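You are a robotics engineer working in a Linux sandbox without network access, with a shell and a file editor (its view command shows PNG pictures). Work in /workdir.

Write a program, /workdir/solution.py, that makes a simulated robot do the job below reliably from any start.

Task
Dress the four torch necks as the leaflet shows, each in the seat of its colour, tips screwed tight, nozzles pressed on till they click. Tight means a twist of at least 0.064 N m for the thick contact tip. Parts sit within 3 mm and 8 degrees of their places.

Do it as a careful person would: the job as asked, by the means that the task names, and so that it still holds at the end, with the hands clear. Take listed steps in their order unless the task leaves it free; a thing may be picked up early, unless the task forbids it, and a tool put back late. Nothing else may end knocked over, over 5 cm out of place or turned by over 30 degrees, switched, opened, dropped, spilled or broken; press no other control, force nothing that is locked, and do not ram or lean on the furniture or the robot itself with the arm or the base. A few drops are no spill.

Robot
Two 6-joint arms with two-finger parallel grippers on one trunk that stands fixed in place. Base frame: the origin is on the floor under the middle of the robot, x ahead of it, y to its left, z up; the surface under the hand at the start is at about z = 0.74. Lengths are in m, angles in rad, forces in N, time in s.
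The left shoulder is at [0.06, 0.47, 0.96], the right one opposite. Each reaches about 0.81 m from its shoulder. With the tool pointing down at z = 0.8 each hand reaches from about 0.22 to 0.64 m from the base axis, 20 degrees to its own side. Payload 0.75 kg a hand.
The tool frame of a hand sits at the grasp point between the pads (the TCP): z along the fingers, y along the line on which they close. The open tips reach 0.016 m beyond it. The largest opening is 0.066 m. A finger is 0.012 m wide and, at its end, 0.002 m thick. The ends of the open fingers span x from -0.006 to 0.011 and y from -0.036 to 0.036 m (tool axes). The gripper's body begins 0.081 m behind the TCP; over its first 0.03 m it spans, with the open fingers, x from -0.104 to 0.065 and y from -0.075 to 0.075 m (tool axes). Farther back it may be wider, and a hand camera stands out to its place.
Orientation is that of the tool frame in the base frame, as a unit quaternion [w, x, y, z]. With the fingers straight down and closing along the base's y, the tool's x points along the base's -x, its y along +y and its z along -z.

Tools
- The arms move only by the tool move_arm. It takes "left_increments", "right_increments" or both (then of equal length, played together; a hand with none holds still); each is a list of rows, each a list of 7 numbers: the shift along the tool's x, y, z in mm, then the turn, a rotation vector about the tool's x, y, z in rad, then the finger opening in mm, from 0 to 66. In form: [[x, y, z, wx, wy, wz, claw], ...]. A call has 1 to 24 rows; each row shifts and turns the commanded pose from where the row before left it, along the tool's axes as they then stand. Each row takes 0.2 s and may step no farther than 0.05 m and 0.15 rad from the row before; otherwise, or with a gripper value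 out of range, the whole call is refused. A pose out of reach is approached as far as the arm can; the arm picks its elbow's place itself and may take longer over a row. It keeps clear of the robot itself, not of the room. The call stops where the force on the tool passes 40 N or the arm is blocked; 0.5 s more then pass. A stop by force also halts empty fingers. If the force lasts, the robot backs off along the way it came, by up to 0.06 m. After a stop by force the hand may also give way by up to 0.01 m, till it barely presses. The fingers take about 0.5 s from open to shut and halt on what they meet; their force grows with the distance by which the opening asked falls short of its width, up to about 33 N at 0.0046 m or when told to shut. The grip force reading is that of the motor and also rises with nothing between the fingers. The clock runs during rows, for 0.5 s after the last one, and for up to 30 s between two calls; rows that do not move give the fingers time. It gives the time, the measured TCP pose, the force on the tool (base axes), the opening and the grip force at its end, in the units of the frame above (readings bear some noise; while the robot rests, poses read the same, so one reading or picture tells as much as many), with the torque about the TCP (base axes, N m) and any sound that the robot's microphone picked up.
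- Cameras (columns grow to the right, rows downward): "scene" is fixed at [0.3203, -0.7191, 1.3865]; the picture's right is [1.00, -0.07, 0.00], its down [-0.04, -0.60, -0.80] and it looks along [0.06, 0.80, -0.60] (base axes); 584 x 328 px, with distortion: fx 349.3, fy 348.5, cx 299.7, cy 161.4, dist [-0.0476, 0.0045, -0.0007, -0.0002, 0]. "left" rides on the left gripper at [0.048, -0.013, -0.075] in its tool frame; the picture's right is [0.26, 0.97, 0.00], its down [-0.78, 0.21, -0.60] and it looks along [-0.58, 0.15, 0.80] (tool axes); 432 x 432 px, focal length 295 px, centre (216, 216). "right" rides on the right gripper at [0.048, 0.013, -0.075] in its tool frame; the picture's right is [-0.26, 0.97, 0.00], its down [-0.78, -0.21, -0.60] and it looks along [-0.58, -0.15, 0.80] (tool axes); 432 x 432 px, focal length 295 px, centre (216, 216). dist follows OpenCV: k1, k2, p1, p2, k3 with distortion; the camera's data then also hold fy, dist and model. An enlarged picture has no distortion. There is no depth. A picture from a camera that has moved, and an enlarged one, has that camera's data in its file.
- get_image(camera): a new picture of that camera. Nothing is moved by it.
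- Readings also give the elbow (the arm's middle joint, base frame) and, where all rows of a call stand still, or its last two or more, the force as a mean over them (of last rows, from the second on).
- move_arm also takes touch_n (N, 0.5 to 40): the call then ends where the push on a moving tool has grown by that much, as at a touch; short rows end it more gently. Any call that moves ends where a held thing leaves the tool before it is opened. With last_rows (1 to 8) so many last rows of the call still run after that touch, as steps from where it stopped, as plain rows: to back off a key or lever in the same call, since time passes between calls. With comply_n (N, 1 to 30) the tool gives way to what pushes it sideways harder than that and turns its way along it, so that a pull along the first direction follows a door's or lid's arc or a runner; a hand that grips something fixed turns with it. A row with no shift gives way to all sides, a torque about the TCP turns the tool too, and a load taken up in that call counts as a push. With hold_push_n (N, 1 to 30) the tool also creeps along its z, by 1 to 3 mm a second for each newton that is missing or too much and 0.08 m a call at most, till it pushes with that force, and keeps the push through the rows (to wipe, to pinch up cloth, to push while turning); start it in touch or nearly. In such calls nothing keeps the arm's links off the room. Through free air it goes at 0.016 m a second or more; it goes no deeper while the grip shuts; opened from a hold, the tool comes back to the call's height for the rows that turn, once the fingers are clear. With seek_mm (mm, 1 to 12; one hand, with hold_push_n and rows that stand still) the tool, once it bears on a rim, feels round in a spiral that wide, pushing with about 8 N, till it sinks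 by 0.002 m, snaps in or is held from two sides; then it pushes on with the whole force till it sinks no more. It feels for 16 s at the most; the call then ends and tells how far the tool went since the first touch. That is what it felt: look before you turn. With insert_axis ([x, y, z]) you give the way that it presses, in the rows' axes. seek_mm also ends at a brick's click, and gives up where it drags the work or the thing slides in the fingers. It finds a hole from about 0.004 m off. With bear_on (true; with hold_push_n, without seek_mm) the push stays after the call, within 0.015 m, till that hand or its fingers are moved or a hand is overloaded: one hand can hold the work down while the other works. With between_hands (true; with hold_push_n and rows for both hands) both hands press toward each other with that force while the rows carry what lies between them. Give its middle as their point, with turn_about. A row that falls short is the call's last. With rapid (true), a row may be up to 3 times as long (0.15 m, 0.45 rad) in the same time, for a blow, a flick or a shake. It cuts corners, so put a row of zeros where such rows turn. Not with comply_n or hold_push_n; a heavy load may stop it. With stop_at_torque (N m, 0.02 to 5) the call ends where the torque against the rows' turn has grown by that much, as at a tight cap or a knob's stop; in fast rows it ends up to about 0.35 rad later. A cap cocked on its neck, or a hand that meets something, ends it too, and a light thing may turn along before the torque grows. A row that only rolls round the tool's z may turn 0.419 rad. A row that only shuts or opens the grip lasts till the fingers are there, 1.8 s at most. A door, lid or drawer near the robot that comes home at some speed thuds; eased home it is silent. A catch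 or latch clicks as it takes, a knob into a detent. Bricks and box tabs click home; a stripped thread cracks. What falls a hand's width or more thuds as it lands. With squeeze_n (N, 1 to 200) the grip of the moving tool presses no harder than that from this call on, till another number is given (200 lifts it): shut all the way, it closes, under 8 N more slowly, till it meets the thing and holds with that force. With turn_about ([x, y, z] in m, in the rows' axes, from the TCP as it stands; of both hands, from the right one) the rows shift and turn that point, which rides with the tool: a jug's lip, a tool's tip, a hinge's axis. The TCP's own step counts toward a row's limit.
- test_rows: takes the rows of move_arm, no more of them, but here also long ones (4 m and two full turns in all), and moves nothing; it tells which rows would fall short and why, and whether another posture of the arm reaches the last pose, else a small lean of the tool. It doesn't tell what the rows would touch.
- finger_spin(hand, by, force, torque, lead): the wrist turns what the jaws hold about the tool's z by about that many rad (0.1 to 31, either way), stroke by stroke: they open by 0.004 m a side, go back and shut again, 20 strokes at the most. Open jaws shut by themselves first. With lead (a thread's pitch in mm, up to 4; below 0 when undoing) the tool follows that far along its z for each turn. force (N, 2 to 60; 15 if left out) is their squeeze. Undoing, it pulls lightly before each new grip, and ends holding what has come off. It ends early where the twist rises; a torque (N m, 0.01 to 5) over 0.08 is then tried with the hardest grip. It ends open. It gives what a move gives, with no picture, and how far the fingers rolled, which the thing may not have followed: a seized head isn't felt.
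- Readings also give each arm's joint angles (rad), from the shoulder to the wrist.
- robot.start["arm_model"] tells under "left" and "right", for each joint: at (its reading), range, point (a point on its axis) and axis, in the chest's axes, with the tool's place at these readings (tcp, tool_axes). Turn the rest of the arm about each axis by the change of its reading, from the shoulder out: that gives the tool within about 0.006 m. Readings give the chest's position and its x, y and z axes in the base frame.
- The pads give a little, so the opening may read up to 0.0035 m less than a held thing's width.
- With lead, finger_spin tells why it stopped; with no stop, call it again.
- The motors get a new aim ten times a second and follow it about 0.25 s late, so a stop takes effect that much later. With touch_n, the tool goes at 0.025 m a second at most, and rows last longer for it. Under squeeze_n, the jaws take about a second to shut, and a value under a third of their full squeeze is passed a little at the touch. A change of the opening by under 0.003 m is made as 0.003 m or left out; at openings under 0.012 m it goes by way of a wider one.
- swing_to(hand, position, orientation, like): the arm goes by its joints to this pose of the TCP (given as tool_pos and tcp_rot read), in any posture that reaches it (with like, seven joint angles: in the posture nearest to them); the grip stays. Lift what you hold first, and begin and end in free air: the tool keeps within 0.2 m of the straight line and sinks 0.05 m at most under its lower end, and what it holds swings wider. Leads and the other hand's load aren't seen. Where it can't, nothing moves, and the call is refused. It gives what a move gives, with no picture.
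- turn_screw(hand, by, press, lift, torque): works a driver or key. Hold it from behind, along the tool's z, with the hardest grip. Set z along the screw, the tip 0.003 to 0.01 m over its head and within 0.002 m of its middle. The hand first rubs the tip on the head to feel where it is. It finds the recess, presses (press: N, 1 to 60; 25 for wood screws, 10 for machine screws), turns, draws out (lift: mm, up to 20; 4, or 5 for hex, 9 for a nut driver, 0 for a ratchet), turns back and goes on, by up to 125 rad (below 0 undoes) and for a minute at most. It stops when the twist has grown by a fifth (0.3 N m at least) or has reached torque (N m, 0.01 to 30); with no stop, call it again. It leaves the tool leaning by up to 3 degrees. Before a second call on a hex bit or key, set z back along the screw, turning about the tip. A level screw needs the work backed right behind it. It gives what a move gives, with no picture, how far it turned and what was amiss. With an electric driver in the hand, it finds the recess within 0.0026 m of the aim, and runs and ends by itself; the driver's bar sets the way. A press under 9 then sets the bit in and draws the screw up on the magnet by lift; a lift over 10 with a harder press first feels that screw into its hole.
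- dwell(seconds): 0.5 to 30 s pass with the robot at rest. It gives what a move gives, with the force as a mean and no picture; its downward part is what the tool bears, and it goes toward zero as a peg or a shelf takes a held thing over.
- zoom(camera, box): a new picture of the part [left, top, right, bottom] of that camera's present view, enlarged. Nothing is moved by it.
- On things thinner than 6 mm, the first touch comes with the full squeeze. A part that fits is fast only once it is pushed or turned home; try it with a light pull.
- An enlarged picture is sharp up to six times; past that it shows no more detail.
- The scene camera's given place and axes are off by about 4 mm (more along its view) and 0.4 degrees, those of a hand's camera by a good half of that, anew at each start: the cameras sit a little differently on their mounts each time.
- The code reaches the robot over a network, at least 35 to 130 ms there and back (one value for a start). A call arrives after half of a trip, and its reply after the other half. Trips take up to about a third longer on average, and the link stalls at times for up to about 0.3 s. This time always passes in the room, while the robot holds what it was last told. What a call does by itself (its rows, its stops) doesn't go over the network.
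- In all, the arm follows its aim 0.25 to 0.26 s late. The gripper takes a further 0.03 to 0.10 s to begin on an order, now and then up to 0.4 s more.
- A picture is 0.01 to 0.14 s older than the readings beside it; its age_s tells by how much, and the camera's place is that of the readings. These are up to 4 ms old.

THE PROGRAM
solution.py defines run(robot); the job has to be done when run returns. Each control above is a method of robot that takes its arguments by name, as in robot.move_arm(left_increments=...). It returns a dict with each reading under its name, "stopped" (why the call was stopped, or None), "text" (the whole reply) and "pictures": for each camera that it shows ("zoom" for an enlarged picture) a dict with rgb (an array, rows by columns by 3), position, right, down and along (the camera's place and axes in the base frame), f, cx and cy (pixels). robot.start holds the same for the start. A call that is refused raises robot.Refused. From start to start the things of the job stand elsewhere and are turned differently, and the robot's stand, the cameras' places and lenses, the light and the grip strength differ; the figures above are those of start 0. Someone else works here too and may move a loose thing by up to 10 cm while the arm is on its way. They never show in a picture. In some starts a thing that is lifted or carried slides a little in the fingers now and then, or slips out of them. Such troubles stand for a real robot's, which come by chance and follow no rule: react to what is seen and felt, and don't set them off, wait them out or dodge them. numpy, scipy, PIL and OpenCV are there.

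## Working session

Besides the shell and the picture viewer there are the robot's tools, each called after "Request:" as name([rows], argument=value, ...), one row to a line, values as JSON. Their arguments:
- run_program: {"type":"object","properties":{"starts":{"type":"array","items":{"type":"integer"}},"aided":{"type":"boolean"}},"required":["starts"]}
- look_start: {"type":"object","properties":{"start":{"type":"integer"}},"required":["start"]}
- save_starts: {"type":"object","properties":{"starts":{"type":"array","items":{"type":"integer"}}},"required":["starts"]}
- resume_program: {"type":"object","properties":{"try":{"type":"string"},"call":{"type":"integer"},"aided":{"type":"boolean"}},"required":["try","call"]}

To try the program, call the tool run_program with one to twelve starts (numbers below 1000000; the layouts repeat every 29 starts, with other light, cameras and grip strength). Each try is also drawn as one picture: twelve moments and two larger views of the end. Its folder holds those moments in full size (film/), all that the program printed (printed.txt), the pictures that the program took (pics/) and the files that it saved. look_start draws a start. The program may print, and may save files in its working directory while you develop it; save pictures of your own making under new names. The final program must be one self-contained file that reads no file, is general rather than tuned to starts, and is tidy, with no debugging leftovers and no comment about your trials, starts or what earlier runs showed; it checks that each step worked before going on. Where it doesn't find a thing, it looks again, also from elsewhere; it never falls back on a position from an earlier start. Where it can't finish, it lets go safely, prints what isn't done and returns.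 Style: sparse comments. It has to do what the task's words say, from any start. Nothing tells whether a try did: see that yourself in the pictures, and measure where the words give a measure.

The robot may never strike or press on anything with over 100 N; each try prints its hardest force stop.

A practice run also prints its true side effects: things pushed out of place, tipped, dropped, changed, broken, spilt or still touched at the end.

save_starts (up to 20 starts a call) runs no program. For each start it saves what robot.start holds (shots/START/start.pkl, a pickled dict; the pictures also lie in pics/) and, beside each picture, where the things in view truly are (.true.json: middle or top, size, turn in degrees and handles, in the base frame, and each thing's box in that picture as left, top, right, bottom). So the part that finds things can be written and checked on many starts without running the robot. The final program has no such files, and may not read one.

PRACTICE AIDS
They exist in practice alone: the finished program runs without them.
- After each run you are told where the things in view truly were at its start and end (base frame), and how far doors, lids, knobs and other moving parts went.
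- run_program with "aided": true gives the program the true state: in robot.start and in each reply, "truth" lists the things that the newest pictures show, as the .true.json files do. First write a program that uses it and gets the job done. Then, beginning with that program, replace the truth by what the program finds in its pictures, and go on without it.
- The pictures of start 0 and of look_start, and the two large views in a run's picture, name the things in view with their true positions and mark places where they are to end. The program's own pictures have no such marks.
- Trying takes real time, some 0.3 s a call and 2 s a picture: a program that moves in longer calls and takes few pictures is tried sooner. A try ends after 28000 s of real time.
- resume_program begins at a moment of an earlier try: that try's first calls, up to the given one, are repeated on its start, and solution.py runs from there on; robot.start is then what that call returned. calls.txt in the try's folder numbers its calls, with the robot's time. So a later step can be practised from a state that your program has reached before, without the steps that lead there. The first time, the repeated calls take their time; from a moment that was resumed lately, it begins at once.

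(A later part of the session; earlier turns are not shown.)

```bash
cd /workdir && cat src/bench.py src/parts.py src/find.py src/plan.py
```

```text
def fixture_costs(view):
    """Model points of the yellow tip rest and of the labels, each with a map of the distance to its colour."""
    r, g, b = np.moveaxis(view.rgb, -1, 0)
    top = view.rgb.max(-1) + 10
    yellow = (np.minimum(r, g) - b) / top > 0.4
    label = ((b - r) / top > 0.25) | (((r - g) / top > 0.4) & ((g - b) / top < 0.12)) | ((g - np.maximum(r, b)) / top > 0.18)
    rest = [(-0.115 + x, y, TIP_REST[1, 2]) for x in (-0.01, 0.01) for y in np.linspace(-0.09, 0.09, 14)]
    labels = [c + (x, y, 0) for c in LABELS for x in (-0.003, 0.003) for y in (-0.014, 0, 0.014)]
    around = [c + (x, y, 0) for c in LABELS for x, y in ((0.018, 0.015), (0.018, -0.015), (0, 0.036))]
    out = []
    for X, mask in ((rest, yellow), (labels, label), (around, ~(label | yellow))):
        d = np.minimum(cv2.distanceTransform((~mask).astype(np.uint8), cv2.DIST_L2, 3), 12)
        d[view.blocked > 0] = 7
        out.append((np.array(X), d))
    return out


def mismatch(view, costs, R, p):
    """The mean colour distance, in pixels, for each of many moves of the fixtures."""
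    total = 0
    for X, d in costs:
        uv = view.project(np.einsum("kij,nj->kni", R, X) + p[:, None])
        total = total + np.where(view.free(uv, False), view.sample(d, uv), 7).sum(1)
    return total / sum(len(X) for X, _ in costs)


def search_fixtures(view):
    """The pose of the fixtures in the frame of the view, and the mismatch."""
    costs, best = fixture_costs(view), (None, np.inf)
    centre = view.on_plane(np.array([[view.w / 2, view.h / 2.5]]), TABLE)[0] * (1, 1, 0)
    grid = np.arange(-0.36, 0.361, 0.009)
    p = centre + np.stack(np.meshgrid(grid, grid, [0]), -1).reshape(-1, 3)
    for yaw in np.arange(-0.6, 0.61, 0.06):
        c = mismatch(view, costs, np.broadcast_to(rz(yaw), (len(p), 3, 3)), p)
        if c.min() < best[1]:
            best = pose(rz(yaw), p[c.argmin()]), c.min()
    return best


def turn_to_fixtures(view, span):
    """Turns the camera until the colours of the fixtures lie where the model has them."""
    costs, eye, w = fixture_costs(view), view.T[:3, 3], np.zeros(3)
    for span, n in ((span, 15), (span / 7, 7)):
        g = np.linspace(-span, span, n)
        W = w + np.stack(np.meshgrid(g, g, g), -1).reshape(-1, 3)
        R = Rotation.from_rotvec(W).as_matrix()
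        w = W[(mismatch(view, costs, R, eye - R @ eye) + 15 * (W ** 2).sum(1)).argmin()]
    view.T = pose(rot(-w) @ view.T[:3, :3], eye)


def fit_fixtures(view, hidden, reaches, spread):
    """Fits the camera's pose to the fixtures' edges; gives the information, or None where the fit is poor."""
    start, x = view.T, np.zeros(6)
    E = fixture_edges(start[:3, 3])
    E = E[~hidden(E[:, :3], start[:3, 3])]
    for reach in reaches:
        i, uv, n = view.find_edges(E, reach, nudged(start, x))
        if len(i) < 40:
            return None
        x, r, H = solve(lambda y: ((view.project(E[i, :3], nudged(start, y)) - uv) * n).sum(1),
                        x, spread, 0, max(0.5, reach / 3), 3)
    view.quality = (np.abs(r) < 0.7).sum(), np.mean(np.abs(r) < 0.7)
    if view.quality[0] < 60 or view.quality[1] < 0.55:
        return None
    view.T = nudged(start, x)
    return H


def lying(x, y, yaw, shape):
    """The pose of a part that lies on the table with its middle at x, y and its top end toward yaw."""
    R = rz(yaw) @ ry(np.pi / 2)
    return pose(R, np.array((x, y, TABLE + shape.radius)) - R[:, 2] * shape.length / 2)


def fit_shape(shape, sights, place, spread, reaches, extra=None):
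    """Fits place(x) to the part's edges. A sight is a view, its camera's pose and a test for hidden points.

    Reaches are in mm. Gives the pose, the share of edge points found where expected, and their number.
    """
    x, share, count = np.zeros(len(spread)), 0, 0
    for reach in reaches:
        found, T, count = [], place(x), 0
        for view, camera, hidden in sights:
            eye = camera[:3, 3]
            pixel = np.linalg.norm(apply(T, shape.length / 2 * EZ) - eye) / view.f[0]
            E = shape.edges(apply(inv(T), eye), max(0.001, 1.5 * pixel))
            if extra:
                E = np.vstack([E, extra(apply(inv(T), eye))])
            W = moved(T, E)
            seen = view.free(view.project(W[:, :3], camera), hidden is None)
            if hidden:
                seen &= ~hidden(W[:, :3], eye)
            i, uv, n = view.find_edges(W[seen], max(1.5, 1e-3 * reach / pixel), camera, False)
            found.append((view, camera, E[seen][i, :3], uv, n, max(0.6 * pixel, 2e-4, 3e-4 * reach) / pixel))
            count += seen.sum()
        if sum(len(f[2]) for f in found) < 8:
            return T, 0, count

        def residuals(y):
            P = place(y)
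            return np.concatenate([((v.project(apply(P, X), c) - uv) * n).sum(1) / s for v, c, X, uv, n, s in found])
        x, r, _ = solve(residuals, x, spread, 0, 1, 3)
        share = (np.abs(r) < 1.3).sum() / count
    return place(x), share, count


def fit_on_table(shape, T, sights, reaches=(4, 2, 1, 0.5), spread=0.01):
    """Fits a part's place and turn, with its height and lean kept."""
    middle = apply(T, shape.length / 2 * EZ)

    def place(x):
        return pose(p=middle + (x[0], x[1], 0)) @ pose(rz(x[2])) @ shifted(T, -middle)
    return fit_shape(shape, sights, place, [spread, spread, 0.5 if abs(T[2, 2]) < 0.9 else 1e-6], reaches)


def foot_edges(eye):
    """The outline of a neck's foot, a box with rounded edges."""
    E = box_outline((-0.0059, -0.0079, 0.001), (0.0059, 0.0079, 0.019), eye, WARM, (18, 22, 20))
    E = E[E[:, 2] < 0.0185]
    out = np.cross(E[:, 3:6], E[:, :3] - eye)
    E[:, 6:9] = out / np.linalg.norm(out, axis=1)[:, None] * np.sign((out * E[:, 6:9]).sum(1))[:, None]
    E[:, :3] += 0.001 * E[:, 6:9]
    return E[~behind_post(E[:, :3], eye, (0, 0), 0.0146, 0.0196, 0.027)]


def fit_in_hand(shape, T, views, reaches, spread=0.004, extra=None):
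    """Fits a held part's pose in the tool frame; the pads keep it near their middle plane."""
    sights = [(v, v.arm.mount, lambda X, eye, v=v: behind_fingers(X, eye, v.opening)) for v in views]
    pivot = apply(T, np.clip(apply(inv(T), 0.008 * EZ)[2], 0, shape.length) * EZ)
    across = unit(np.cross(T[:3, 2], EY))

    def place(x):
        R = rot(x[3] * EY) @ rot(x[4] * across) @ rot(x[5] * T[:3, 2])
        return pose(p=pivot + x[:3]) @ pose(R) @ shifted(T, -pivot)
    return fit_shape(shape, sights, place, [spread, 0.001, spread, 25 * spread, 0.04, 0.2 if extra else 1e-6], reaches, extra)


def find_leaflet(views):
    """Triangulates the print on the leaflet and lays a plane through it."""
    sift, marks, points = cv2.SIFT_create(500), [], []
    for v in views:
        far = v.on_plane(np.stack(np.meshgrid(np.arange(v.w), np.arange(v.h)), -1), TABLE)[..., 0] > 0.12
        keys, looks = sift.detectAndCompute(np.clip(v.rgb.mean(2), 0, 255).astype(np.uint8), np.uint8(far & (v.blocked == 0)))
        if len(keys) > 20:
            marks.append((v.T[:3, 3], unit(v.rays(np.array([k.pt for k in keys]) + 0.5)), looks))
    for k, (eye, rays, looks) in enumerate(marks):
        for other_eye, other_rays, other_looks in marks[:k]:
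            pairs = [(a.queryIdx, a.trainIdx) for a, b in cv2.BFMatcher().knnMatch(looks, other_looks, 2) if a.distance < 0.75 * b.distance]
            if pairs:
                a, b, gap = rays[np.array(pairs)[:, 0]], other_rays[np.array(pairs)[:, 1]], other_eye - eye
                n = np.cross(a, b)
                size = np.maximum(np.linalg.norm(n, axis=1), 1e-6)
                X = eye + a * ((np.cross(gap, b) * n).sum(1) / size ** 2)[:, None]
                points += list(X[(size > 0.15) & (np.abs(n @ gap) < 0.002 * size) & (X[:, 2] > TABLE + 0.015) & (X[:, 0] > 0.1)])
    if len(points) < 60:
        return None
    P, best = np.array(points), []
    for a, b, c in np.random.default_rng(0).choice(P, (400, 3)):
        n = np.cross(b - a, c - a)
        if np.linalg.norm(n) > 1e-4 and abs(unit(n)[0]) > 0.6:
            best = max(best, P[np.abs((P - a) @ unit(n)) < 0.003], key=len)
    if len(best) < 50:
        return None
    middle = best.mean(0)
    n = np.linalg.svd(best - middle, full_matrices=False)[2][2]
    n *= -np.sign(n[0])
    R, slope = rz(np.arctan2(-n[1], -n[0])), np.arccos(n[2])
    T = pose(R, middle - (middle[2] - TABLE) * (EZ + R[:, 0] / np.tan(slope)))
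    y = np.sort(apply(inv(T), best)[:, 1])
    return Leaflet(T, min(y[2], y[-3] - LEAFLET_WIDTH), max(y[-3], y[2] + LEAFLET_WIDTH), slope)


def warmth(rgb):
    """How much each pixel looks like copper or like the orange of the rings."""
    r, g, b = np.moveaxis(rgb, -1, 0)
    hue = (g - b) / np.maximum(r - b, 1)
    return np.clip(((r - b) / (r + 12) - 0.16) / 0.16, 0, 1) * np.clip((0.68 - hue) / 0.08, 0, 1) * np.clip((hue - 0.06) / 0.06, 0, 1)


class Overview:
    """Maps of a patch of the table, merged from several views: warmth, lightness and detail at a given height."""

    CELL = 0.0015

    def __init__(self, world, views, area, floor=TABLE):
        self.floor, self.sources = floor, []
        self.xy = np.stack(np.meshgrid(*(np.arange(a, b, self.CELL) for a, b in area.T), indexing="ij"), -1)
        solids = [world.leaflet.corners] + [corners(*b) for b in world.boxes[:4] if b[1, 2] > floor + 0.002]
        solids += [apply(t.T, t.shape.shell) for t in world.things if t.station is not None]
        for v in views:
            free = 1 - v.covered(solids)
            grey = np.log(v.rgb.mean(2) + 12)
            light = grey - np.log(cv2.medianBlur(np.clip(v.rgb.mean(2), 0, 255).astype(np.uint8), 51) + np.float32(12))
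            smooth = cv2.GaussianBlur(grey, (0, 0), 0.8)
            detail = cv2.dilate(smooth, np.ones((5, 5))) - cv2.erode(smooth, np.ones((5, 5)))
            layers = [warmth(v.rgb), np.clip(2.5 * light, -1, 1), np.clip(6 * detail - 0.4, 0, 1), np.ones_like(grey)]
            self.sources.append((v, (np.dstack(layers) * free[..., None]).astype(np.float32)))

    def at(self, height):
        X = np.dstack([self.xy, np.full(self.xy.shape[:2], self.floor + height)])
        total = np.zeros(X.shape[:2] + (4,), np.float32)
        for v, layers in self.sources:
            d = v.T[:3, 3] - X
            weight = (d[..., 2] ** 2 / (d ** 2).sum(-1)) ** 2 * (v.depth(X) > 0.05)
            total += v.sample(layers, v.project(X), cv2.BORDER_CONSTANT) * weight[..., None].astype(np.float32)
        return total[..., :3] / (total[..., 3:] + 0.02), np.minimum(total[..., 3] * 10, 1)


def band(u, v, u0, u1, r0, r1):
    return (u > u0) & (u < u1) & (np.abs(v) < r0 + (r1 - r0) * (u - u0) / (u1 - u0))


def patterns(shape, upright, yaw):
    """Height and terms (map, weight, region) that tell a part in the maps; regions are given in mm."""
    x, y = np.meshgrid(*[1e3 * Overview.CELL * np.arange(-n, n + 1) for n in [int((shape.length / 2 + 0.02) / Overview.CELL)] * 2],
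                       indexing="ij")
    r, u, v = np.hypot(x, y), x * np.cos(yaw) + y * np.sin(yaw), y * np.cos(yaw) - x * np.sin(yaw)
    if shape is RING:
        return 0.009, [(0, 1, (r > 11) & (r < 15)), (0, -0.6, r < 7), (0, -0.6, (r > 19) & (r < 23))]
    if shape is DIFFUSER and upright:
        return 0.019, [(1, 0.9, (r > 7.5) & (r < 10)), (1, -0.5, r < 6.3), (1, -0.4, (r > 11.3) & (r < 13.5)), (0, -1, r < 11)]
    if shape is NOZZLE and upright:
        return 0.06, [(0, 1, (r > 8) & (r < 11)), (0, -1, (r > 17) & (r < 21))]
    if shape is TIP:
        return 0.006, [(0, 1, band(u, v, -16, 16, 4.5, 4.5)), (0, -1.5, band(u, v, -23, 23, 12, 12) & ~band(u, v, -19, 19, 8, 8))]
    if shape is NOZZLE:
        cone = band(u, v, 13, 32, 12, 9)
        return 0.013, [(0, 0.7, cone), (0, -0.7, band(u, v, -5, 40, 20, 17) & ~band(u, v, 9, 36, 16, 13)),
                       (2, 0.4, band(u, v, -32, 8, 12, 12))]
    half, radius = 500 * shape.length, 1e3 * shape.radius
    return shape.radius, [(2, 0.9, band(u, v, -half, half, radius, radius)), (0, -1, band(u, v, -half, half, radius, radius)),
                          (2, -0.9, band(u, v, -half - 12, half + 12, radius + 12, radius + 12)
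                           & ~band(u, v, -half - 6, half + 6, radius + 6, radius + 6))]


def resting(shape, upright, xy, yaw, floor=TABLE):
    """The pose of a part with its middle over xy; a lying one points its top toward yaw."""
    if upright:
        return pose(p=(*xy, floor))
    R = rz(yaw) @ ry(np.pi / 2)
    return pose(R, np.array((*xy, floor + shape.radius)) - R[:, 2] * shape.length / 2)


def candidates(overview, shape, upright):
    """The likeliest poses of a kind of part, each with its score."""
    yaws = [0] if upright else np.arange(0, 6.28 if shape is NOZZLE else 3.14, np.pi / 12)
    maps, scores = overview.at(patterns(shape, upright, 0)[0])[0], []
    for yaw in yaws:
        terms = patterns(shape, upright, yaw)[1]
        scores.append(sum(cv2.filter2D(maps[..., k].copy(), -1, sum(w * m / m.sum() for i, w, m in terms if i == k).astype(np.float32),
                                       borderType=cv2.BORDER_CONSTANT) for k in {t[0] for t in terms}))
    best, turn_of = np.max(scores, 0), np.argmax(scores, 0)
    peaks = np.argwhere((best >= cv2.dilate(best, np.ones((13, 13)))) & (best > 0.3))
    return sorted(((best[i, j], resting(shape, upright, overview.xy[i, j], yaws[turn_of[i, j]], overview.floor)) for i, j in peaks),
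                  key=lambda c: -c[0])[:12]


def room(world, arm, q, opening=None, held=None, skip=()):
    """How much more room than needed the arm, and what it holds, has at each joint vector."""
    T = arm.model(q)
    P, keep = gripper_shell(arm.hand, arm.claw / 1e3 if opening is None else opening)
    if held is not None:
        P, keep = np.vstack([P, apply(held.T, held.shape.shell)]), np.concatenate([keep, np.zeros(len(held.shape.shell))])
    elbow, wrist = (apply(arm.base(arm.errors), p) for p in chain(arm.hand, q)[:2])
    forearm = np.linspace(elbow, wrist, 7, axis=-2)
    return np.minimum((world.gaps(apply(T, P), skip) - keep).min(-1), world.gaps(forearm, skip, within=0.08).min(-1) - 0.05)


def clear_of_trunk(hand, q):
    wrist, T = chain(hand, q)[1::2]
    P = np.concatenate([wrist[..., None, :], apply(T, [(-0.1, 0, -0.11), (0.06, 0, -0.08), (0, 0, 0)])], -2)
    return (P[..., 0] > 0.17).all(-1)


def route(world, arm, goal, margin=0.015):
    """Joint vectors that lead the arm clear of everything to goal, or None."""
    ends, up = np.array([arm.q, goal]), np.array([0, -1.0, 0, 0, 0, 0])
    tight = room(world, arm, ends, held=arm.held) - 0.001
    lifts, checked = (0, 0.1, 0.2, 0.35, 0.5), {}

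    def clear(a, b):
        key = a.tobytes() + b.tobytes()
        if key not in checked:
            path = between(arm.hand, a, b, 0.012, 0.09)
            away = [np.abs(offset(fk(arm.hand, q), fk(arm.hand, path)) * (1, 1, 1, 0.1, 0.1, 0.1)).sum(1) for q in ends]
            need = np.minimum(margin, np.min(tight[:, None] + 0.2 * np.array(away), 0))
            checked[key] = all((room(world, arm, path[k::4], held=arm.held) >= need[k::4]).all() for k in range(min(4, len(path))))
        return checked[key]

    for a, b in sorted(zip(*combinations(lifts, lifts)), key=sum):
        stops = [ends[0]] + [ends[0] + a * up] * int(a > 0) + [goal + b * up] * int(b > 0) + [goal]
        if all(clear(p, q) for p, q in zip(stops, stops[1:])):
            return stops[1:]
    return None


def viewpoints(arm, target, distances, slants):
    """Joint vectors from which the camera has the target ahead of the fingertips, and the slant of each view."""
    distance, slant, side, spin, flip = combinations(distances, slants, np.arange(0, 6.28, 0.4), np.arange(0, 6.28, 0.4), (1, -1))
    R = aim(side, slant, spin)
    q = arm.reach(pose(R @ rx(-0.25), target - distance[:, None] * R[..., 2]) @ inv(arm.mount), flip)
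    ok = ease(q) > 0.4
    ok[ok] = clear_of_trunk(arm.hand, q[ok])
    return q[ok], slant[ok]
```

```bash
cd /workdir && cat src/dev.py off.py e21.py t23.py t24.py
```

```text
import pickle, time, copy
np.set_printoptions(precision=4, suppress=True, linewidth=170)
LOG = []
_call = Link.call
def _logged(self, name, **k):
    r = _call(self, name, **k)
    LOG.append((name, k, {a: b for a, b in r.items() if a not in ('pictures',)}))
    return r
Link.call = _logged
VIEWS = []
_pic = Arm.picture
def _picture(self, *a, **k):
    v = _pic(self, *a, **k); v.call = len(LOG); v.hand = self.hand; VIEWS.append(v); return v
Arm.picture = _picture
def _vstate(self):
    d = {k: v for k, v in self.__dict__.items() if k not in ('rgb', 'grey', 'chroma', 'warm', 'arm', 'blocked')}
    d['raw'] = np.clip(np.round(self.rgb / self.gain), 0, 255).astype(np.uint8); d['blk'] = np.packbits(self.blocked); return d
def _vset(self, d):
    self.__dict__.update(d); self.rgb = d['raw'].astype(np.float32) * d['gain']
    self.blocked = np.unpackbits(d['blk'])[:self.h * self.w].reshape(self.h, self.w)
View.__getstate__ = _vstate; View.__setstate__ = _vset
Link.__getstate__ = lambda s: {'now': {k: v for k, v in s.now.items() if k != 'pictures'}}
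def plain(o):
    return o
def dump(name, obj):
    import io
    class P(pickle.Pickler):
        def reducer_override(self, o):
            if isinstance(o, type) and globals().get(o.__name__) is o and o.__module__ == __name__ :
                return eval, ('__import__("sys").modules["builtins"].DEVG[%r]' % o.__name__,)
            return NotImplemented
    with open(name, 'wb') as f: P(f).dump(obj)
import builtins; builtins.DEVG = globals()
def undump(name):
    with open(name, 'rb') as f: return pickle.load(f)
def rep(a, T=None, tag=''):
    e = '' if T is None else 'err %s' % (offset(T, a.T) * [1e3, 1e3, 1e3, 57.3, 57.3, 57.3]).round(2)
    print(tag, a.hand[0], '#%d t %.1f' % (len(LOG), a.link.now['clock']), (a.T[:3, 3] * 1e3).round(1), e, 'F', a.reading('ft_force'), 'op', a.reading('opening'), a.reading('grip_force'))
def draw(v, E, s=1.0, col=(0, 255, 255), im=None, r=1.0):
    if im is None: im = cv2.resize(np.clip(v.rgb[..., ::-1], 0, 255).astype(np.uint8), None, fx=s, fy=s, interpolation=cv2.INTER_CUBIC)
    for p in v.project(E[:, :3]):
        if abs(p).max() < 2000: cv2.circle(im, (int((p[0] * s - .5) * 16), int((p[1] * s - .5) * 16)), int(16 * r), col, -1, cv2.LINE_AA, 4)
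    return im
import numpy as np,cv2,pickle,sys
exec(open('/workdir/lib.py').read())
from mont import mont
def facing(v,X,half,hz,res):
    """rectify onto the vertical plane through X that faces the camera"""
    d=X-v.T[:3,3]; U=unit(np.cross(d,EZ))
    us=np.arange(-half,half,res); zs=np.arange(hz[1],hz[0],-res)
    P=X*(1,1,0)+us[None,:,None]*U+zs[:,None,None]*EZ
    im=np.clip(v.sample(v.rgb,v.project(P),cv2.BORDER_CONSTANT),0,255).astype('u1')[...,::-1].copy()
    for t in np.arange(-np.floor(half/.002),half/.002)*.002:
        k=int(round((t+half)/res)); big=round(t*1000)%10==0; cv2.line(im,(k,0),(k,12 if big else 6),(0,255,255))
        if big: cv2.putText(im,'%d'%round(t*1000),(k-8,24),0,0.35,(0,255,255))
    for t in np.arange(np.ceil(hz[0]/.002),hz[1]/.002)*.002:
        k=int(round((hz[1]-t)/res)); big=round(t*1000)%10==0; cv2.line(im,(0,k),(12 if big else 6,k),(0,255,255))
        if big: cv2.putText(im,'%d'%round(t*1000),(13,k+3),0,0.35,(0,255,255))
    return im
def img(v,s=1): return draw(v,np.zeros((0,10)),s)
def flat(v,X,yaw,hu,hv,res):
    U=rz(yaw)[:,0]; V=rz(yaw)[:,1]
    us=np.arange(-hu,hu,res); vs=np.arange(hv,-hv,-res)
    P=X+us[None,:,None]*U+vs[:,None,None]*V
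    im=np.clip(v.sample(v.rgb,v.project(P),cv2.BORDER_CONSTANT),0,255).astype('u1')[...,::-1].copy()
    for t in np.arange(-np.floor(hu/.001),hu/.001)*.001:
        k=int(round((t+hu)/res)); big=round(t*1000)%5==0; cv2.line(im,(k,0),(k,12 if big else 6),(0,255,255))
        if big: cv2.putText(im,'%d'%round(t*1000),(k-8,24),0,0.35,(0,255,255))
    for t in np.arange(-np.floor(hv/.001),hv/.001)*.001:
        k=int(round((hv-t)/res)); big=round(t*1000)%5==0; cv2.line(im,(0,k),(12 if big else 6,k),(0,255,255))
        if big: cv2.putText(im,'%d'%round(t*1000),(13,k+3),0,0.35,(0,255,255))
    return im
def hidden0(X, eye):
    h = behind_box(X, eye, *RAIL)
    for x in (-0.165, -0.095, -0.025, 0.045):
        h |= behind_post(X, eye, (x, 0.245), 0.015, 0.76, 0.88)
    return h

def hop(a, q):
    up = np.array([0, -1, 0, 0, 0, 0.]); q0 = a.q
    def lift(q):
        d = 0
        while fk(a.hand, q + d * up)[2, 3] < 0.97: d += 0.03
        return q + d * up
    s = a.follow([lift(q0), lift(q), q])
    if s: print('STOP', s)

def travel(w, a, q, margin=0.015):
    p = route(w, a, q, margin)
    if p is None: print('no route'); return False
    s = a.follow(p); e = np.abs(a.q - q).max()
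    if s or e > 0.06: print('TRAVEL', s, np.degrees(q).round(), np.degrees(a.q).round(), [l for l in a.link.now['text'].split('\n') if 'row' in l][:2])
    return True

def run(robot):
    t0 = time.process_time()
    link = Link(robot); arms = [Arm(link, h) for h in HANDS]; w = World()
    for a, s in zip(arms, (1, -1)): a.park = a.reach(pose(aim(0, 0), (0.28, 0.47 * s, 1.05)), 1)
    hop(arms[1], arms[1].park)
    try:
      for a, s in zip(arms, (1, -1)):
        hop(a, a.reach(pose(aim(-0.5 * s, 0.0), (0.36, 0.1 * s, 1.06)), 1))
        v1 = a.picture(); a.grip(0.032); v2 = a.picture(); a.grip(0.066)
        m = a.fit_mount([v1, v2])
        v1.T = a.model(v1.q) @ a.mount
        F, c = search_fixtures(v1); print('mount %.2f found' % m, F[:3, 3], rotvec(F[:3, :3]), round(c, 2))
        a.origin = inv(F); v1.T = a.origin @ v1.T; log = []
        def sight(v, span):
            T0 = v.T
            if span: turn_to_fixtures(v, span)
            H = fit_fixtures(v, hidden0, (10, 6, 4, 2, 2), [0.02] * 3 + [0.2] * 3); d = offset(T0, v.T)
            log.append('%s%d/%.2f:%.1f,%.2f' % ('' if H is not None else 'X', *getattr(v, 'quality', (0, 0)), 1e3 * np.linalg.norm(d[:3]), 57.3 * np.linalg.norm(d[3:])))
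            if H is not None: a.calibrate(v.q, v.T, H)
        sight(v1, 0.1); done = [a.q]
        for k in range(11):
            early = k < 3
            qs, sl = viewpoints(a, np.array((-0.045, 0.02 * s, 0.76)), (0.26, 0.31) if early else (0.17, 0.22, 0.28), (0.2, 0.5) if early else (0.2, 0.5, 0.75, 0.95))
            if not len(qs): qs, sl = viewpoints(a, np.array((-0.045, 0.02 * s, 0.76)), (0.31, 0.36), (0.5, 0.75))
            wts = np.array([2, 2, 1.5, 0.7, 1.2, 0.5])
            nov = np.linalg.norm((qs[:, None] - np.array(done)) * wts, axis=2).min(1)
            score = np.minimum(nov, 1.0 if early else 1.8) - 0.15 * np.abs(qs - a.q).max(1) - 0.5 * np.maximum(np.abs(qs[:, 3]) - 1.8, 0)
            for i in np.argsort(-score)[:200]:
                if room(w, a, qs[i]) > (0.028 if early else 0.02) and fk(a.hand, qs[i])[2, 3] > 0.9 * early and travel(w, a, qs[i], 0.02):
                    done.append(qs[i]); sight(a.picture(), 0.1 if early else 0.03); break
        print(*log); print('errors', (a.errors * 1e3).round(1), link.now['clock'])
        for tg in ((-0.15, 0.27), (0.12, 0.3), (-0.15, 0.02), (0.13, 0.02), (-0.15, -0.23), (0.13, -0.23)):
            X = np.array((*tg, TABLE)); base = apply(inv(a.origin), X)
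            if base[1] * s < -0.06: continue
            qs, sl = viewpoints(a, X, (0.33,), (0.05, 0.25, 0.45, 0.65, 0.85))
            for i in np.argsort(sl + 0.1 * np.abs(qs - a.q).max(1))[:300]:
                if room(w, a, qs[i]) > 0.02 and travel(w, a, qs[i], 0.02):
                    v = a.picture(); v.tag = 'survey'; break
        travel(w, a, a.park)
      pic = link.call("get_image", camera="scene")["pictures"]["scene"]; v = View(pic); v.T = a.origin @ v.T; v.tag = 'scene'; v.hand = 's'; v.call = len(LOG); VIEWS.append(v)
      uv = v.project(np.array([(x, y, z) for x in (-0.28, 0.3) for y in (-0.36, 0.4) for z in (0.74, 0.85)])); lo, hi = np.maximum(uv.min(0), 0), np.minimum(uv.max(0), (584, 328))
      for k in range(2):
        box = [lo[0], lo[1] + (hi[1] - lo[1]) * 0.35 * k, hi[0], hi[1] - (hi[1] - lo[1]) * 0.35 * (1 - k)]
        z = View(link.call("zoom", camera="scene", box=[float(b) for b in box])["pictures"]["zoom"], gain=v.gain); z.T = a.origin @ z.T; z.tag = 'scene'; z.hand = 's'; z.call = len(LOG); VIEWS.append(z)
      print('cpu', time.process_time() - t0, 'calls', len(LOG))
      dump('s0.pkl', dict(n=len(LOG), link=link, L=arms[0], R=arms[1], w=w))
    finally:
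        dump('views.pkl', VIEWS)
exec(open('off.py').read())
import json,glob
def truth(s):
    things={}
    for f in glob.glob(f'shots/{s}/pics/*.true.json'):
        d=json.load(open(f)); d=d if isinstance(d,list) else d.get('things',d)
        for t in d: things[(t['name'],tuple(np.round(t['centre'][:2],3)))]=t
    T=list(things.values()); off=[np.array(t['centre']) for t in T if t['name'].startswith('red')][0]-(0.045,0.245,0.811)
    return [(t['name'].split()[-1],np.array(t['centre'])-off,t['yaw']) for t in T]
def views(s): return [v for v in undump('runs/028_start%d/views.pkl'%s) if v.hand!='s' and (getattr(v,'tag','')=='survey' or getattr(v,'quality',(0,0))[1]>.6)]
def necks(w):
    for p in POCKETS: w.things.append(Thing(NECK,pose(p=p))); w.things[-1].station=p
exec(open('t23.py').read())
ims=[]
for s in (2,4,5,7,12,14,17):
    V=views(s); w=World(); necks(w); t=time.time(); L=find_leaflet(V); w.leaflet=L
    print(s,len(V),'leaf',L.T[:2,3],np.degrees(np.arctan2(L.T[1,0],L.T[0,0])).round(1),np.round(L.span,3),'%.1fs'%(time.time()-t)); t=time.time()
    O=Overview(w,V,WORK_AREA); tr=truth(s)
    for sh,up in ((RING,1),(DIFFUSER,1),(TIP,0),(NOZZLE,0),(NOZZLE,1),(DIFFUSER,0),(NECK,0)):
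        out=[]
        for sc,T in candidates(O,sh,up):
            m=Thing(sh,T).middle; n=min(tr,key=lambda t:np.linalg.norm(t[1][:2]-m[:2])); d=np.linalg.norm(n[1][:2]-m[:2])
            out.append('%.2f%s'%(sc,'*' if d<0.005 and n[0]==sh.name else n[0][0] if d<0.035 else '?'))
        print('   ',sh.name,up,*out)
    print('    %.1fs'%(time.time()-t))
    if s in (7,12):
        m,c=O.at(0.01); ims.append(np.clip(np.dstack([m[...,2]*255,m[...,1]*127+128,m[...,0]*255])*c[...,None],0,255).astype('u1')[::-1,::-1])
cv2.imwrite('v/a.png',mont(ims,2))
```

```bash
cd /workdir && cat x1.py x2.py x3.py e16.py e18.py
```

```text
def hidden0(X, eye):
    h = behind_box(X, eye, *RAIL)
    for x in (-0.165, -0.095, -0.025, 0.045):
        h |= behind_post(X, eye, (x, 0.245), 0.015, 0.76, 0.88)
    return h

def look_pose(a, eye, target, spin):
    """tool pose whose camera is at eye and has the target between the fingertips"""
    m = a.mount; d = unit(m[:3, :3] @ [0, -0.3, 1])
    w = unit(np.subtract(target, eye)); ax = np.cross(d, w)
    R = rot(w * spin) @ rot(unit(ax) * np.arccos(d @ w))
    return pose(R, np.array(eye) - R @ m[:3, 3])

def best_look(a, eye, target, spin=None):
    out = []
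    for s in np.arange(0, 6.28, 0.15):
        T = look_pose(a, eye, target, s); q = a.reach(T, slack=0.01)
        if q is None or q[4] < 0.3 or abs(q[5]) > 2.7 or abs(q[3]) > 2.5: continue
        low = apply(T, [(0, 0, .016), (-.104, 0, -.081), (.065, 0, -.081), (0, .075, -.081), (0, -.075, -.081)])[:, 2].min()
        out.append(((abs(q[5] - spin) if spin is not None else -low * 30 + 0.1 * abs(q[5])), low, q))
    return min(out, key=lambda o: o[0]) if out else None

def hop(a, q):
    up = np.array([0, -1, 0, 0, 0, 0.]); q0 = a.q
    def lift(q):
        d = 0
        while fk(a.hand, q + d * up)[2, 3] < 0.95: d += 0.03
        return q + d * up
    s = a.follow([lift(q0), lift(q), q], rest=2)
    if s: print('STOP', s)

def startup(robot):
    link = Link(robot); arms = [Arm(link, h) for h in HANDS]
    for a, s in zip(arms, (1, -1)):
        a.park = a.reach(pose(aim(0, 0), (0.28, 0.47 * s, 1.05)))
    hop(arms[1], arms[1].park)
    origin = None
    for a, s in zip(arms, (1, -1)):
        hop(a, a.reach(pose(aim(-0.5 * s, 0.0), (0.36, 0.1 * s, 1.06))))
        v1 = a.picture(); a.grip(0.032); v2 = a.picture(); a.grip(0.066)
        print('mount', a.fit_mount([v1, v2]), offset(a.given_mount, a.mount) * 1e3)
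        v1.T = a.model(v1.q) @ a.mount
        F, c = search_fixtures(v1); print('found', F[:3, 3], rotvec(F[:3, :3]), c)
        a.origin = inv(F); v1.T = a.origin @ v1.T
        def sight(v, span):
            T0 = v.T
            if span: turn_to_fixtures(v, span)
            H = fit_fixtures(v, hidden0, (10, 6, 4, 2, 2), [0.02] * 3 + [0.2] * 3)
            print(' sight', getattr(v, 'quality', None), (offset(T0, v.T) * 1e3).round(1), H is not None)
            if H is not None: a.calibrate(v.q, v.T, H)
        sight(v1, 0.1)
        plan = [((-0.20, 0.10, 1.06), (-0.06, 0.03), 1.3), ((-0.12, 0.20, 1.05), (-0.04, 0.05), -1.5), ((-0.02, 0.12, 1.03), (-0.05, 0.0), 0.3),
                ((-0.22, -0.05, 0.97), (-0.04, 0.0), 0), ((-0.2, 0.17, 0.99), (-0.03, 0.02), 2.4), ((-0.13, 0.0, 0.99), (-0.04, 0.0), -0.5),
                ((-0.25, 0.05, 0.96), (0, 0.02), -2.4), ((-0.15, 0.08, 0.93), (-0.02, 0.02), 0), ((-0.05, 0.22, 1.0), (-0.05, 0.04), 0)]
        for k, (eye, tg, spin) in enumerate(plan):
            o = best_look(a, np.multiply(eye, (1, s, 1)), (tg[0], tg[1] * s, 0.76), spin)
            if o is None or o[1] < 0.8: print('skip', o); continue
            hop(a, o[2]); sight(a.picture(), 0.1 if k < 3 else 0.03)
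        print('errors', (a.errors * 1e3).round(1), link.now['clock'])
        hop(a, a.park)
    return link, arms

def zoom_at(a, X, size, v):
    uv = v.project(np.array([X]))[0]; h = np.clip(size / 2 / v.depth(X) * v.f[0], 36, 216)
    uv = np.clip(uv, h, 432 - h)
    return a.picture([uv[0] - h, uv[1] - h, uv[0] + h, uv[1] + h], v.gain)

def truth_of(robot):
    tr = robot.start['truth']; off = [np.array(t['centre']) for t in tr if t['name'].startswith('red')][0] - (0.045, 0.245, 0.811)
    return [(t['name'], np.array(t['centre']) - off, t['yaw']) for t in tr]

def truth_world(tr):
    w = World()
    for n, c, yaw in tr:
        if 'neck' in n: w.things.append(Thing(NECK, pose(p=(c[0], c[1], 0.7433)), n.split()[0]))
        elif 'ring' in n: w.things.append(Thing(RING, pose(p=(c[0], c[1], TABLE))))
        elif 'diff' in n: w.things.append(Thing(DIFFUSER, pose(p=(c[0], c[1], TABLE))))
        else:
            sh = TIP if 'tip' in n else NOZZLE; w.things.append(Thing(sh, lying(c[0], c[1], np.radians(yaw), sh)))
    return w

def resume(robot, name):
    S = undump(name); S['link'].robot = robot; S['link'].now = robot.start
    LOG.extend([None] * S['n']); return S

def keep(name, link, **k):
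    dump(name, dict(n=len(LOG), link=link, **k)); print('kept', name, len(LOG))

def go(w, a, T):
    q = a.reach(T) if T.shape == (4, 4) else T
    assert q is not None, 'reach'
    p = route(w, a, q); assert p is not None, ('route', room(w, a, q, held=a.held))
    s = a.follow(p)
    if s: print('STOP', s)

def settle(a, T, tol=0.0006, tries=6, verbose=False):
    for k in range(tries):
        e = offset(a.T, T)
        if verbose: print('   settle', k, (e * [1e3, 1e3, 1e3, 57.3, 57.3, 57.3]).round(2))
        if np.linalg.norm(e[:3]) < tol and np.linalg.norm(e[3:]) < 0.02: return k
        a.follow([a.reach(T)])
    return tries

def say(a, tag=''):
    print('   >>', tag, a.reply['stopped'], '|', ' '.join(l for l in a.reply['text'].split('\n') if not any(k in l for k in ('_tool_pos', '_tcp_rot', '_ft_force', 'wrist_torque', '_opening', 'grip_force', 'joint angles', '_elbow', 'chest', 'clock:', 'joints allow', 'mean force')))[:400])

def push(a, axis, force, rows=5, **k):
    ax = a.T[:3, :3].T @ axis
    return a.send([a.cmd] * rows, hold_push_n=force, insert_axis=ax.tolist(), **k)

def yaw_fit(a, v, z):
    T0 = a.held.T
    T, sh, n = fit_in_hand(NECK, T0, [v], (4, 2, 1, 0.5)); best = None
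    for yaw in range(0, 180, 6):
        Ty = T @ pose(rz(np.radians(yaw))); E = moved(Ty, foot_edges(apply(inv(Ty), a.mount[:3, 3])))
        i, uv, nn = z.find_edges(E, 5, a.mount, False)
        r = ((z.project(E[i, :3], a.mount) - uv) * nn).sum(1); sc = np.exp(-r ** 2 / 18).sum() / len(E)
        if best is None or sc > best[0]: best = sc, Ty
    T, sh2, n = fit_in_hand(NECK, best[1], [v, z], (1.5, 0.8, 0.5, 0.4), 0.001, foot_edges)
    W = a.T @ T; print('yaw fit', sh, best[0], sh2, np.degrees(np.arctan2(W[1, 0], W[0, 0])), (offset(T0, T) * 1e3)[:5])
    a.held.T = T

def jac(hand,q):
    c=chain(hand,q); p=c[-1][1]; ax=[c[j][0][:,k] for j,k in enumerate((2,1,1,2,1,2))]
    return np.array([np.r_[np.cross(a,p-c[j][1]),a] for j,a in enumerate(ax)]).T

def load(robot, name):
    S = resume(robot, name)
    for t in S['w'].things + [a.held for a in (S['L'], S['R']) if a.held]: t.shape = {s.name: s for s in (NECK, RING, DIFFUSER, TIP, NOZZLE)}[t.shape.name]
    for a in (S['L'], S['R']):
        if not hasattr(a, "droop"): a.resync()
    return S['link'], S['L'], S['R'], S['w']

def grasp_pose(tilt, height, pad, flip=0):
    R = aim(0, np.radians(tilt), flip * np.pi)
    return pose(R, height * EZ - R @ (pad[0], 0, pad[1]))

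def upright_grasp(tilt, lowest, pad=(0.005, 0.012)):
    t = np.radians(tilt)
    return grasp_pose(tilt, lowest + (0.016 - pad[1]) * np.cos(t) + (0.011 - pad[0]) * np.sin(t), pad)

def lying_grasp(tilt, height, below, x=0.003):
    t = np.radians(90 - tilt); edge = (x + 0.002) if t > 0 else (0.011 - x)
    return grasp_pose(tilt, height, (x, 0.016 - (below - edge * abs(np.sin(t))) / np.cos(t)))

def ease(a, q):
    return min(abs(q[4]) / 0.5, (q[2] - 0.35) / 0.4, (q - Q_LOW).min() / 0.4, (Q_HIGH - q).min() / 0.4, 1)

def best(w, a, P, G, turns, opening, skip, lifts=((0, 0), (0.02, 0), (0.045, 0))):
    out = []
    for t in turns:
        T = P @ pose(rz(t)) @ G; sc = []
        for back, up in lifts:
            q = a.reach(shifted(T, up * EZ - back * T[:3, 2]), np.array([0, .3, 1.5, 0, .6, 0]), 0.008)
            if q is None: break
            r = room(w, a, q, opening, skip=skip); sc.append((r, ease(a, q)))
            if r < 0: break
        else:
            r, e = np.min(sc, 0); out.append((min(r, 0.006) / 0.006 + e - 0.1 * abs(q[3]) - 0.05 * abs(q[5]), t, T))
    return max(out, key=lambda o: o[0]) if out else None

def fine(a, T, point, tol=0.0007, tries=4, axes=(1, 1, 0.4), verbose=True):
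    es = []
    for k in range(tries + 1):
        e = apply(a.T, point) - apply(T, point); es.append((e * 1e3).round(1))
        if np.linalg.norm(e * axes) < tol or k == tries: break
        a.follow([a.reach(T)])
    if verbose: print('   fine', *es)

def sight_of(w, a, v, skip=()):
    def hidden(X, eye):
        A = inv(a.model(v.q)); P, e = apply(A, X), apply(A, eye)
        h = w.hidden(X, eye, skip) | behind_fingers(P, e, v.opening)
        if a.held is not None:
            B = inv(a.held.T)
            for r, z0, z1 in a.held.shape.posts: h |= behind_post(apply(B, P), apply(B, e), (0, 0), r + 0.0007, z0, z1)
        return h
    return v, v.T, hidden

def fit_neck(w, a, nk, views):
    T0 = pose(p=nk.T[:3, 3])
    T, sh, n = fit_shape(NECK, [sight_of(w, a, v, [t for t in w.things if t is nk]) for v in views] , lambda x: nudged(T0, np.r_[x, 0]), [.0008, .0008, .0008, .015, .015], (3, 1.5, 0.8, 0.5))
    print('   neck', round(sh, 2), n, 'base', ((T[:3, 3] - T0[:3, 3]) * 1e3).round(2), 'top', ((apply(T, .134 * EZ) - apply(T0, .134 * EZ)) * 1e3).round(2))
    return T

def pick(w, a, t, G, turns, name):
    op = 2 * t.shape.radius + 0.014
    o = best(w, a, t.T, G, turns, op, [t]); assert o, 'no pick'
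    a.grip(op); T = o[2]; go(w, a, shifted(T, -0.04 * T[:3, 2]))
    v = a.picture(); T1, sh, n = fit_on_table(t.shape, t.T, [sight_of(w, a, v, [t])]); print(name, 'seen', round(sh, 2), n, (offset(t.T, T1) * 1e3).round(1)); t.T = T1
    T = t.T @ pose(rz(o[1])) @ G
    a.glide(shifted(T, -0.008 * T[:3, 2])); a.glide(T); fine(a, T, (0, 0, 0.012), 0.0013, 2, (1, 1, 1)); rep(a, T)
    a.grip(0); rep(a, T, 'gripped'); say(a)
    w.things.remove(t); a.held = t; t.T = inv(T) @ t.T
    a.glide(shifted(a.T, 0.04 * EZ)); v = a.picture(); look_held(a, [v]); return v

def look_held(a, views, reaches=(4, 2, 1, .5)):
    T, sh, n = fit_in_hand(a.held.shape, a.held.T, views, reaches); print('   held', round(sh, 2), n, (offset(a.held.T, T) * 1e3).round(1), 'op', a.reading('opening')); a.held.T = T

SIDE = np.array((-0.1, -0.12, 0.0))
def side_view(w, R, X, size=0.05):
    if not hasattr(R, 'side'):
        o = best_look(R, X + SIDE, X); go(w, R, o[2]); R.side = 1
    v = R.picture(); z = zoom_at(R, X, size, v); z.tag = 'side'; z.heldT = (R.other.T, R.other.held.T if R.other.held else None)

def put(w, a, nk, hs, R, name, forces=(0, 3)):
    t = a.held; G = inv(t.T); seatT = pose(p=nk.T[:3, 3])
    o = best(w, a, shifted(seatT, hs[-1] * EZ), G, np.arange(0, 6.28, 0.1), a.reading('opening') + 0.014, [nk], ((0, 0), (0, 0.03), (0, hs[0] - hs[-1] + 0.02), (0.04, 0))); assert o, 'no place'
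    at = lambda h: nk.T @ pose(rz(o[1]), h * EZ) @ inv(t.T)
    def where(tag):
        W = inv(nk.T) @ a.T @ t.T; print(name, tag, 't %.0f #%d' % (a.link.now['clock'], len(LOG)), (W[:3, 3] * 1e3).round(1), 'tilt', np.degrees(W[:2, 2]).round(1), 'F', a.reading('ft_force'), a.reading('opening')); return W[2, 3]
    go(w, a, at(hs[0] + 0.02)); a.glide(at(hs[0] + 0.006)); where('over')
    v = a.picture(); z = zoom_at(a, apply(nk.T, 0.134 * EZ), 0.05, v); look_held(a, [v, z], (2, 1, .5)); nk.T = fit_neck(w, a, nk, [v, z])
    a.glide(at(hs[0])); fine(a, at(hs[0]), t.T[:3, 3]); where('hover'); side_view(w, R, apply(nk.T, 0.134 * EZ))
    for h in hs[1:]:
        for f in forces:
            a.glide(at(h), force=-f * EZ, point=t.T[:3, 3]); say(a)
            if where('to %g f %g' % (h, f)) < h + 0.001: break
    return at, where

def release(w, a, nk):
    t = a.held; a.glide(a.T, force=0 * EZ); t.T = a.T @ t.T; a.held = None
    a.grip(a.reading('opening') + 0.014); a.glide(shifted(a.T, -0.045 * a.T[:3, 2])); w.things.append(t); a.picture()
def arc(w, a, nk, G, h, op, skip, br=0.6):
    turns = np.arange(-np.pi, np.pi, 0.05); ok = []
    for t in turns:
        q = a.reach(nk.T @ pose(rz(t), h * EZ) @ G, np.array([0, .3, 1.5, 0, 10 * br, 0]), 0.008)
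        ok.append(q is not None and q[4] * br > 0 and room(w, a, q, op, skip=skip) > 0.003)
    return turns[np.array(ok)]

def scene_zoom(link, a, X, size):
    v = View(link.call("get_image", camera="scene")["pictures"]["scene"]); v.T = a.origin @ v.T
    uv = v.project(np.array([X]))[0]; h = max(size / 2 / v.depth(X) * v.f[0], 10)
    z = View(link.call("zoom", camera="scene", box=[float(b) for b in (uv[0] - h, uv[1] - h, uv[0] + h, uv[1] + h)])["pictures"]["zoom"], gain=v.gain)
    z.T = a.origin @ z.T; z.call = len(LOG); z.hand = 'scene'; VIEWS.append(z); print('scene zoom', z.w, z.h, z.f)

SIDE = np.array((-0.03, -0.2, 0.02))
def truth(link, a, tag=''):
    v = a.picture(); tr = LOG[-1][2].get('truth') or []
    print('     T', tag, [(t['name'][:9], np.round(np.array(t['centre']) * 1e3, 1).tolist(), t['yaw']) for t in tr if abs(t['centre'][0] - .525) < .02 and abs(t['centre'][1] - .056) < .02])
    return v
def run(robot):
    link, L, R, w = load(robot, '/workdir/runs/021_start0/s4.pkl'); R.other = L; LOG[:] = [None] * 277; L.resync(); R.resync()
    nk = [t for t in w.things if t.colour == 'blue'][0]
    t = L.held; L.held = None
    stack = [t for t in w.things if np.linalg.norm(t.middle[:2] - nk.middle[:2]) < 0.01]
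    try:
        truth(link, L, 'held'); L.grip(0.026); truth(link, L, 'open'); side_view(w, R, apply(nk.T, 0.14 * EZ))
        go(w, R, R.park)
        G = grasp_pose(80, 0.019, (0.003, 0.005)); ts = arc(w, L, nk, G, 0.127, 0.026, stack, -0.6); print('arc', np.degrees(ts[[0, -1]]).round(), len(ts))
        a0, a1 = ts.max() - 0.1, ts.min() + 0.1; h = 0.131; point = inv(G)[:3, 3] + 0.019 * G[2, :3]
        at = lambda h, az: nk.T @ pose(rz(az), h * EZ) @ G
        def where(tag):
            W = inv(nk.T) @ L.T @ inv(G); print(tag, 't %.0f #%d' % (link.now['clock'], len(LOG)), (W[:3, 3] * 1e3).round(1), 'az %.0f' % np.degrees(np.arctan2(W[1, 0], W[0, 0])), 'F', L.reading('ft_force'), L.reading('wrist_torque'), L.reading('opening'), L.reply['stopped'], [l for l in L.reply['text'].split('\n') if 'sound' in l or 'hear' in l]); return W[2, 3]
        def sweep(a, b, **k):
            q = L.q; qs = []
            for x in np.linspace(a, b, int(abs(a - b) / 0.12) + 2)[1:]: q = L.reach(at(h, x), q); qs.append(q)
            return L.follow(qs, **k)
        L.glide(at(h, a0))
        for k in range(9):
            fine(L, at(h, a0), point, 0.001, 2)
            L.grip(0, squeeze_n=12); where('gripped')
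            sweep(a0, a1, force=-2 * EZ, point=point); where('turned')
            L.grip(0.026); v = truth(link, L, 'open %d' % k)
            sweep(a1, a0); v = L.picture(); zoom_at(L, apply(nk.T, 0.145 * EZ), 0.06, v)
            h = max(h - 0.0007, 0.1255)
        keep('s7.pkl', link, L=L, R=R, w=w)
    finally:
        dump('views.pkl', VIEWS)
SIDE = np.array((-0.03, 0.2, 0.05))
def run(robot):
    link, L, R, w = load(robot, '/workdir/runs/024_start0/s8.pkl'); L.other = R
    nk = [t for t in w.things if t.colour == 'blue'][0]
    near = lambda sh, p: min([t for t in w.things if t.shape is sh], key=lambda t: np.linalg.norm(t.middle[:2] - p))
    w.things.append(Thing(TIP, shifted(nk.T, 0.1255 * EZ)))
    stack = [t for t in w.things if np.linalg.norm(t.middle[:2] - nk.middle[:2]) < 0.01]
    try:
        L.glide(shifted(L.T, -0.06 * L.T[:3, 2] + 0.02 * EZ)); L.grip(0.066, squeeze_n=200); go(w, L, L.park)
        t = near(NOZZLE, (-0.187, -0.31)); print(t.middle)
        a = R; o = best_look(a, t.middle + (-0.03, 0.0, 0.17), t.middle); go(w, a, o[2]); v = a.picture(); z = zoom_at(a, t.middle, 0.09, v)
        fits = []
        for flip in (0, np.pi):
            yaw = np.arctan2(t.T[1, 2], t.T[0, 2]) + flip
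            fits.append(fit_on_table(NOZZLE, lying(*t.middle[:2], yaw, NOZZLE), [sight_of(w, a, z, [t])])); print(fits[-1][1:], fits[-1][0][:3, 2:].T)
        t.T = max(fits, key=lambda f: f[1])[0]
        G = lying_grasp(80, 0.028, 0.011)
        ts = [x for x in np.arange(0, 6.28, np.pi / 2) if (t.T @ pose(rz(x)) @ G)[2, 2] < -0.5]
        v = pick(w, a, t, G, ts, 'nozzle'); zoom_at(a, apply(a.T @ t.T, 0.02 * EZ), 0.08, v)
        keep('s9.pkl', link, L=L, R=R, w=w)
        G = inv(t.T); ts = arc(w, a, nk, G, 0.095, 0.042, stack, -0.6); ts2 = arc(w, a, nk, G, 0.175, 0.042, stack, -0.6); print('arc', np.degrees(ts[[0, -1]]).round(), np.degrees(ts2[[0, -1]]).round())
        az = np.median(ts[np.isin(ts, ts2)])
        at = lambda h, az: nk.T @ pose(rz(az), h * EZ) @ inv(t.T)
        def where(tag):
            W = inv(nk.T) @ a.T @ t.T; print(tag, 't %.0f #%d' % (link.now['clock'], len(LOG)), (W[:3, 3] * 1e3).round(1), 'tilt', np.degrees(W[:2, 2]).round(1), 'F', a.reading('ft_force'), a.reading('opening')); say(a); return W[2, 3]
        go(w, a, a.reach(at(0.185, az), np.array([0, .3, 1.5, 0, -6, 0]))); print(np.degrees(a.q).round()); a.glide(at(0.165, az)); where('over')
        v = a.picture(); z = zoom_at(a, apply(nk.T, 0.165 * EZ), 0.08, v); side_view(w, L, apply(nk.T, 0.18 * EZ), 0.12)
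        a.glide(at(0.14, az)); fine(a, at(0.14, az), t.T[:3, 3], 0.001); where('hover'); a.picture(); side_view(w, L, apply(nk.T, 0.17 * EZ), 0.12)
        keep('s10.pkl', link, L=L, R=R, w=w, az=az)
        for h, f in ((0.12, 0), (0.105, 0), (0.095, 0), (0.095, 4), (0.095, 8), (0.095, 12), (0.095, 16), (0.095, 20), (0.095, 25)):
            a.glide(at(h, az), force=-f * EZ, point=t.T[:3, 3]); where('down %g %g' % (h, f))
            if f in (0, 25): a.picture(); side_view(w, L, apply(nk.T, 0.13 * EZ), 0.12)
        a.glide(at(0.095, az), force=0 * EZ); a.grip(0.045); a.glide(shifted(a.T, -0.05 * a.T[:3, 2])); v = a.picture(); side_view(w, L, apply(nk.T, 0.125 * EZ), 0.1)
        keep('s11.pkl', link, L=L, R=R, w=w, az=az)
    finally:
        dump('views.pkl', VIEWS)
```

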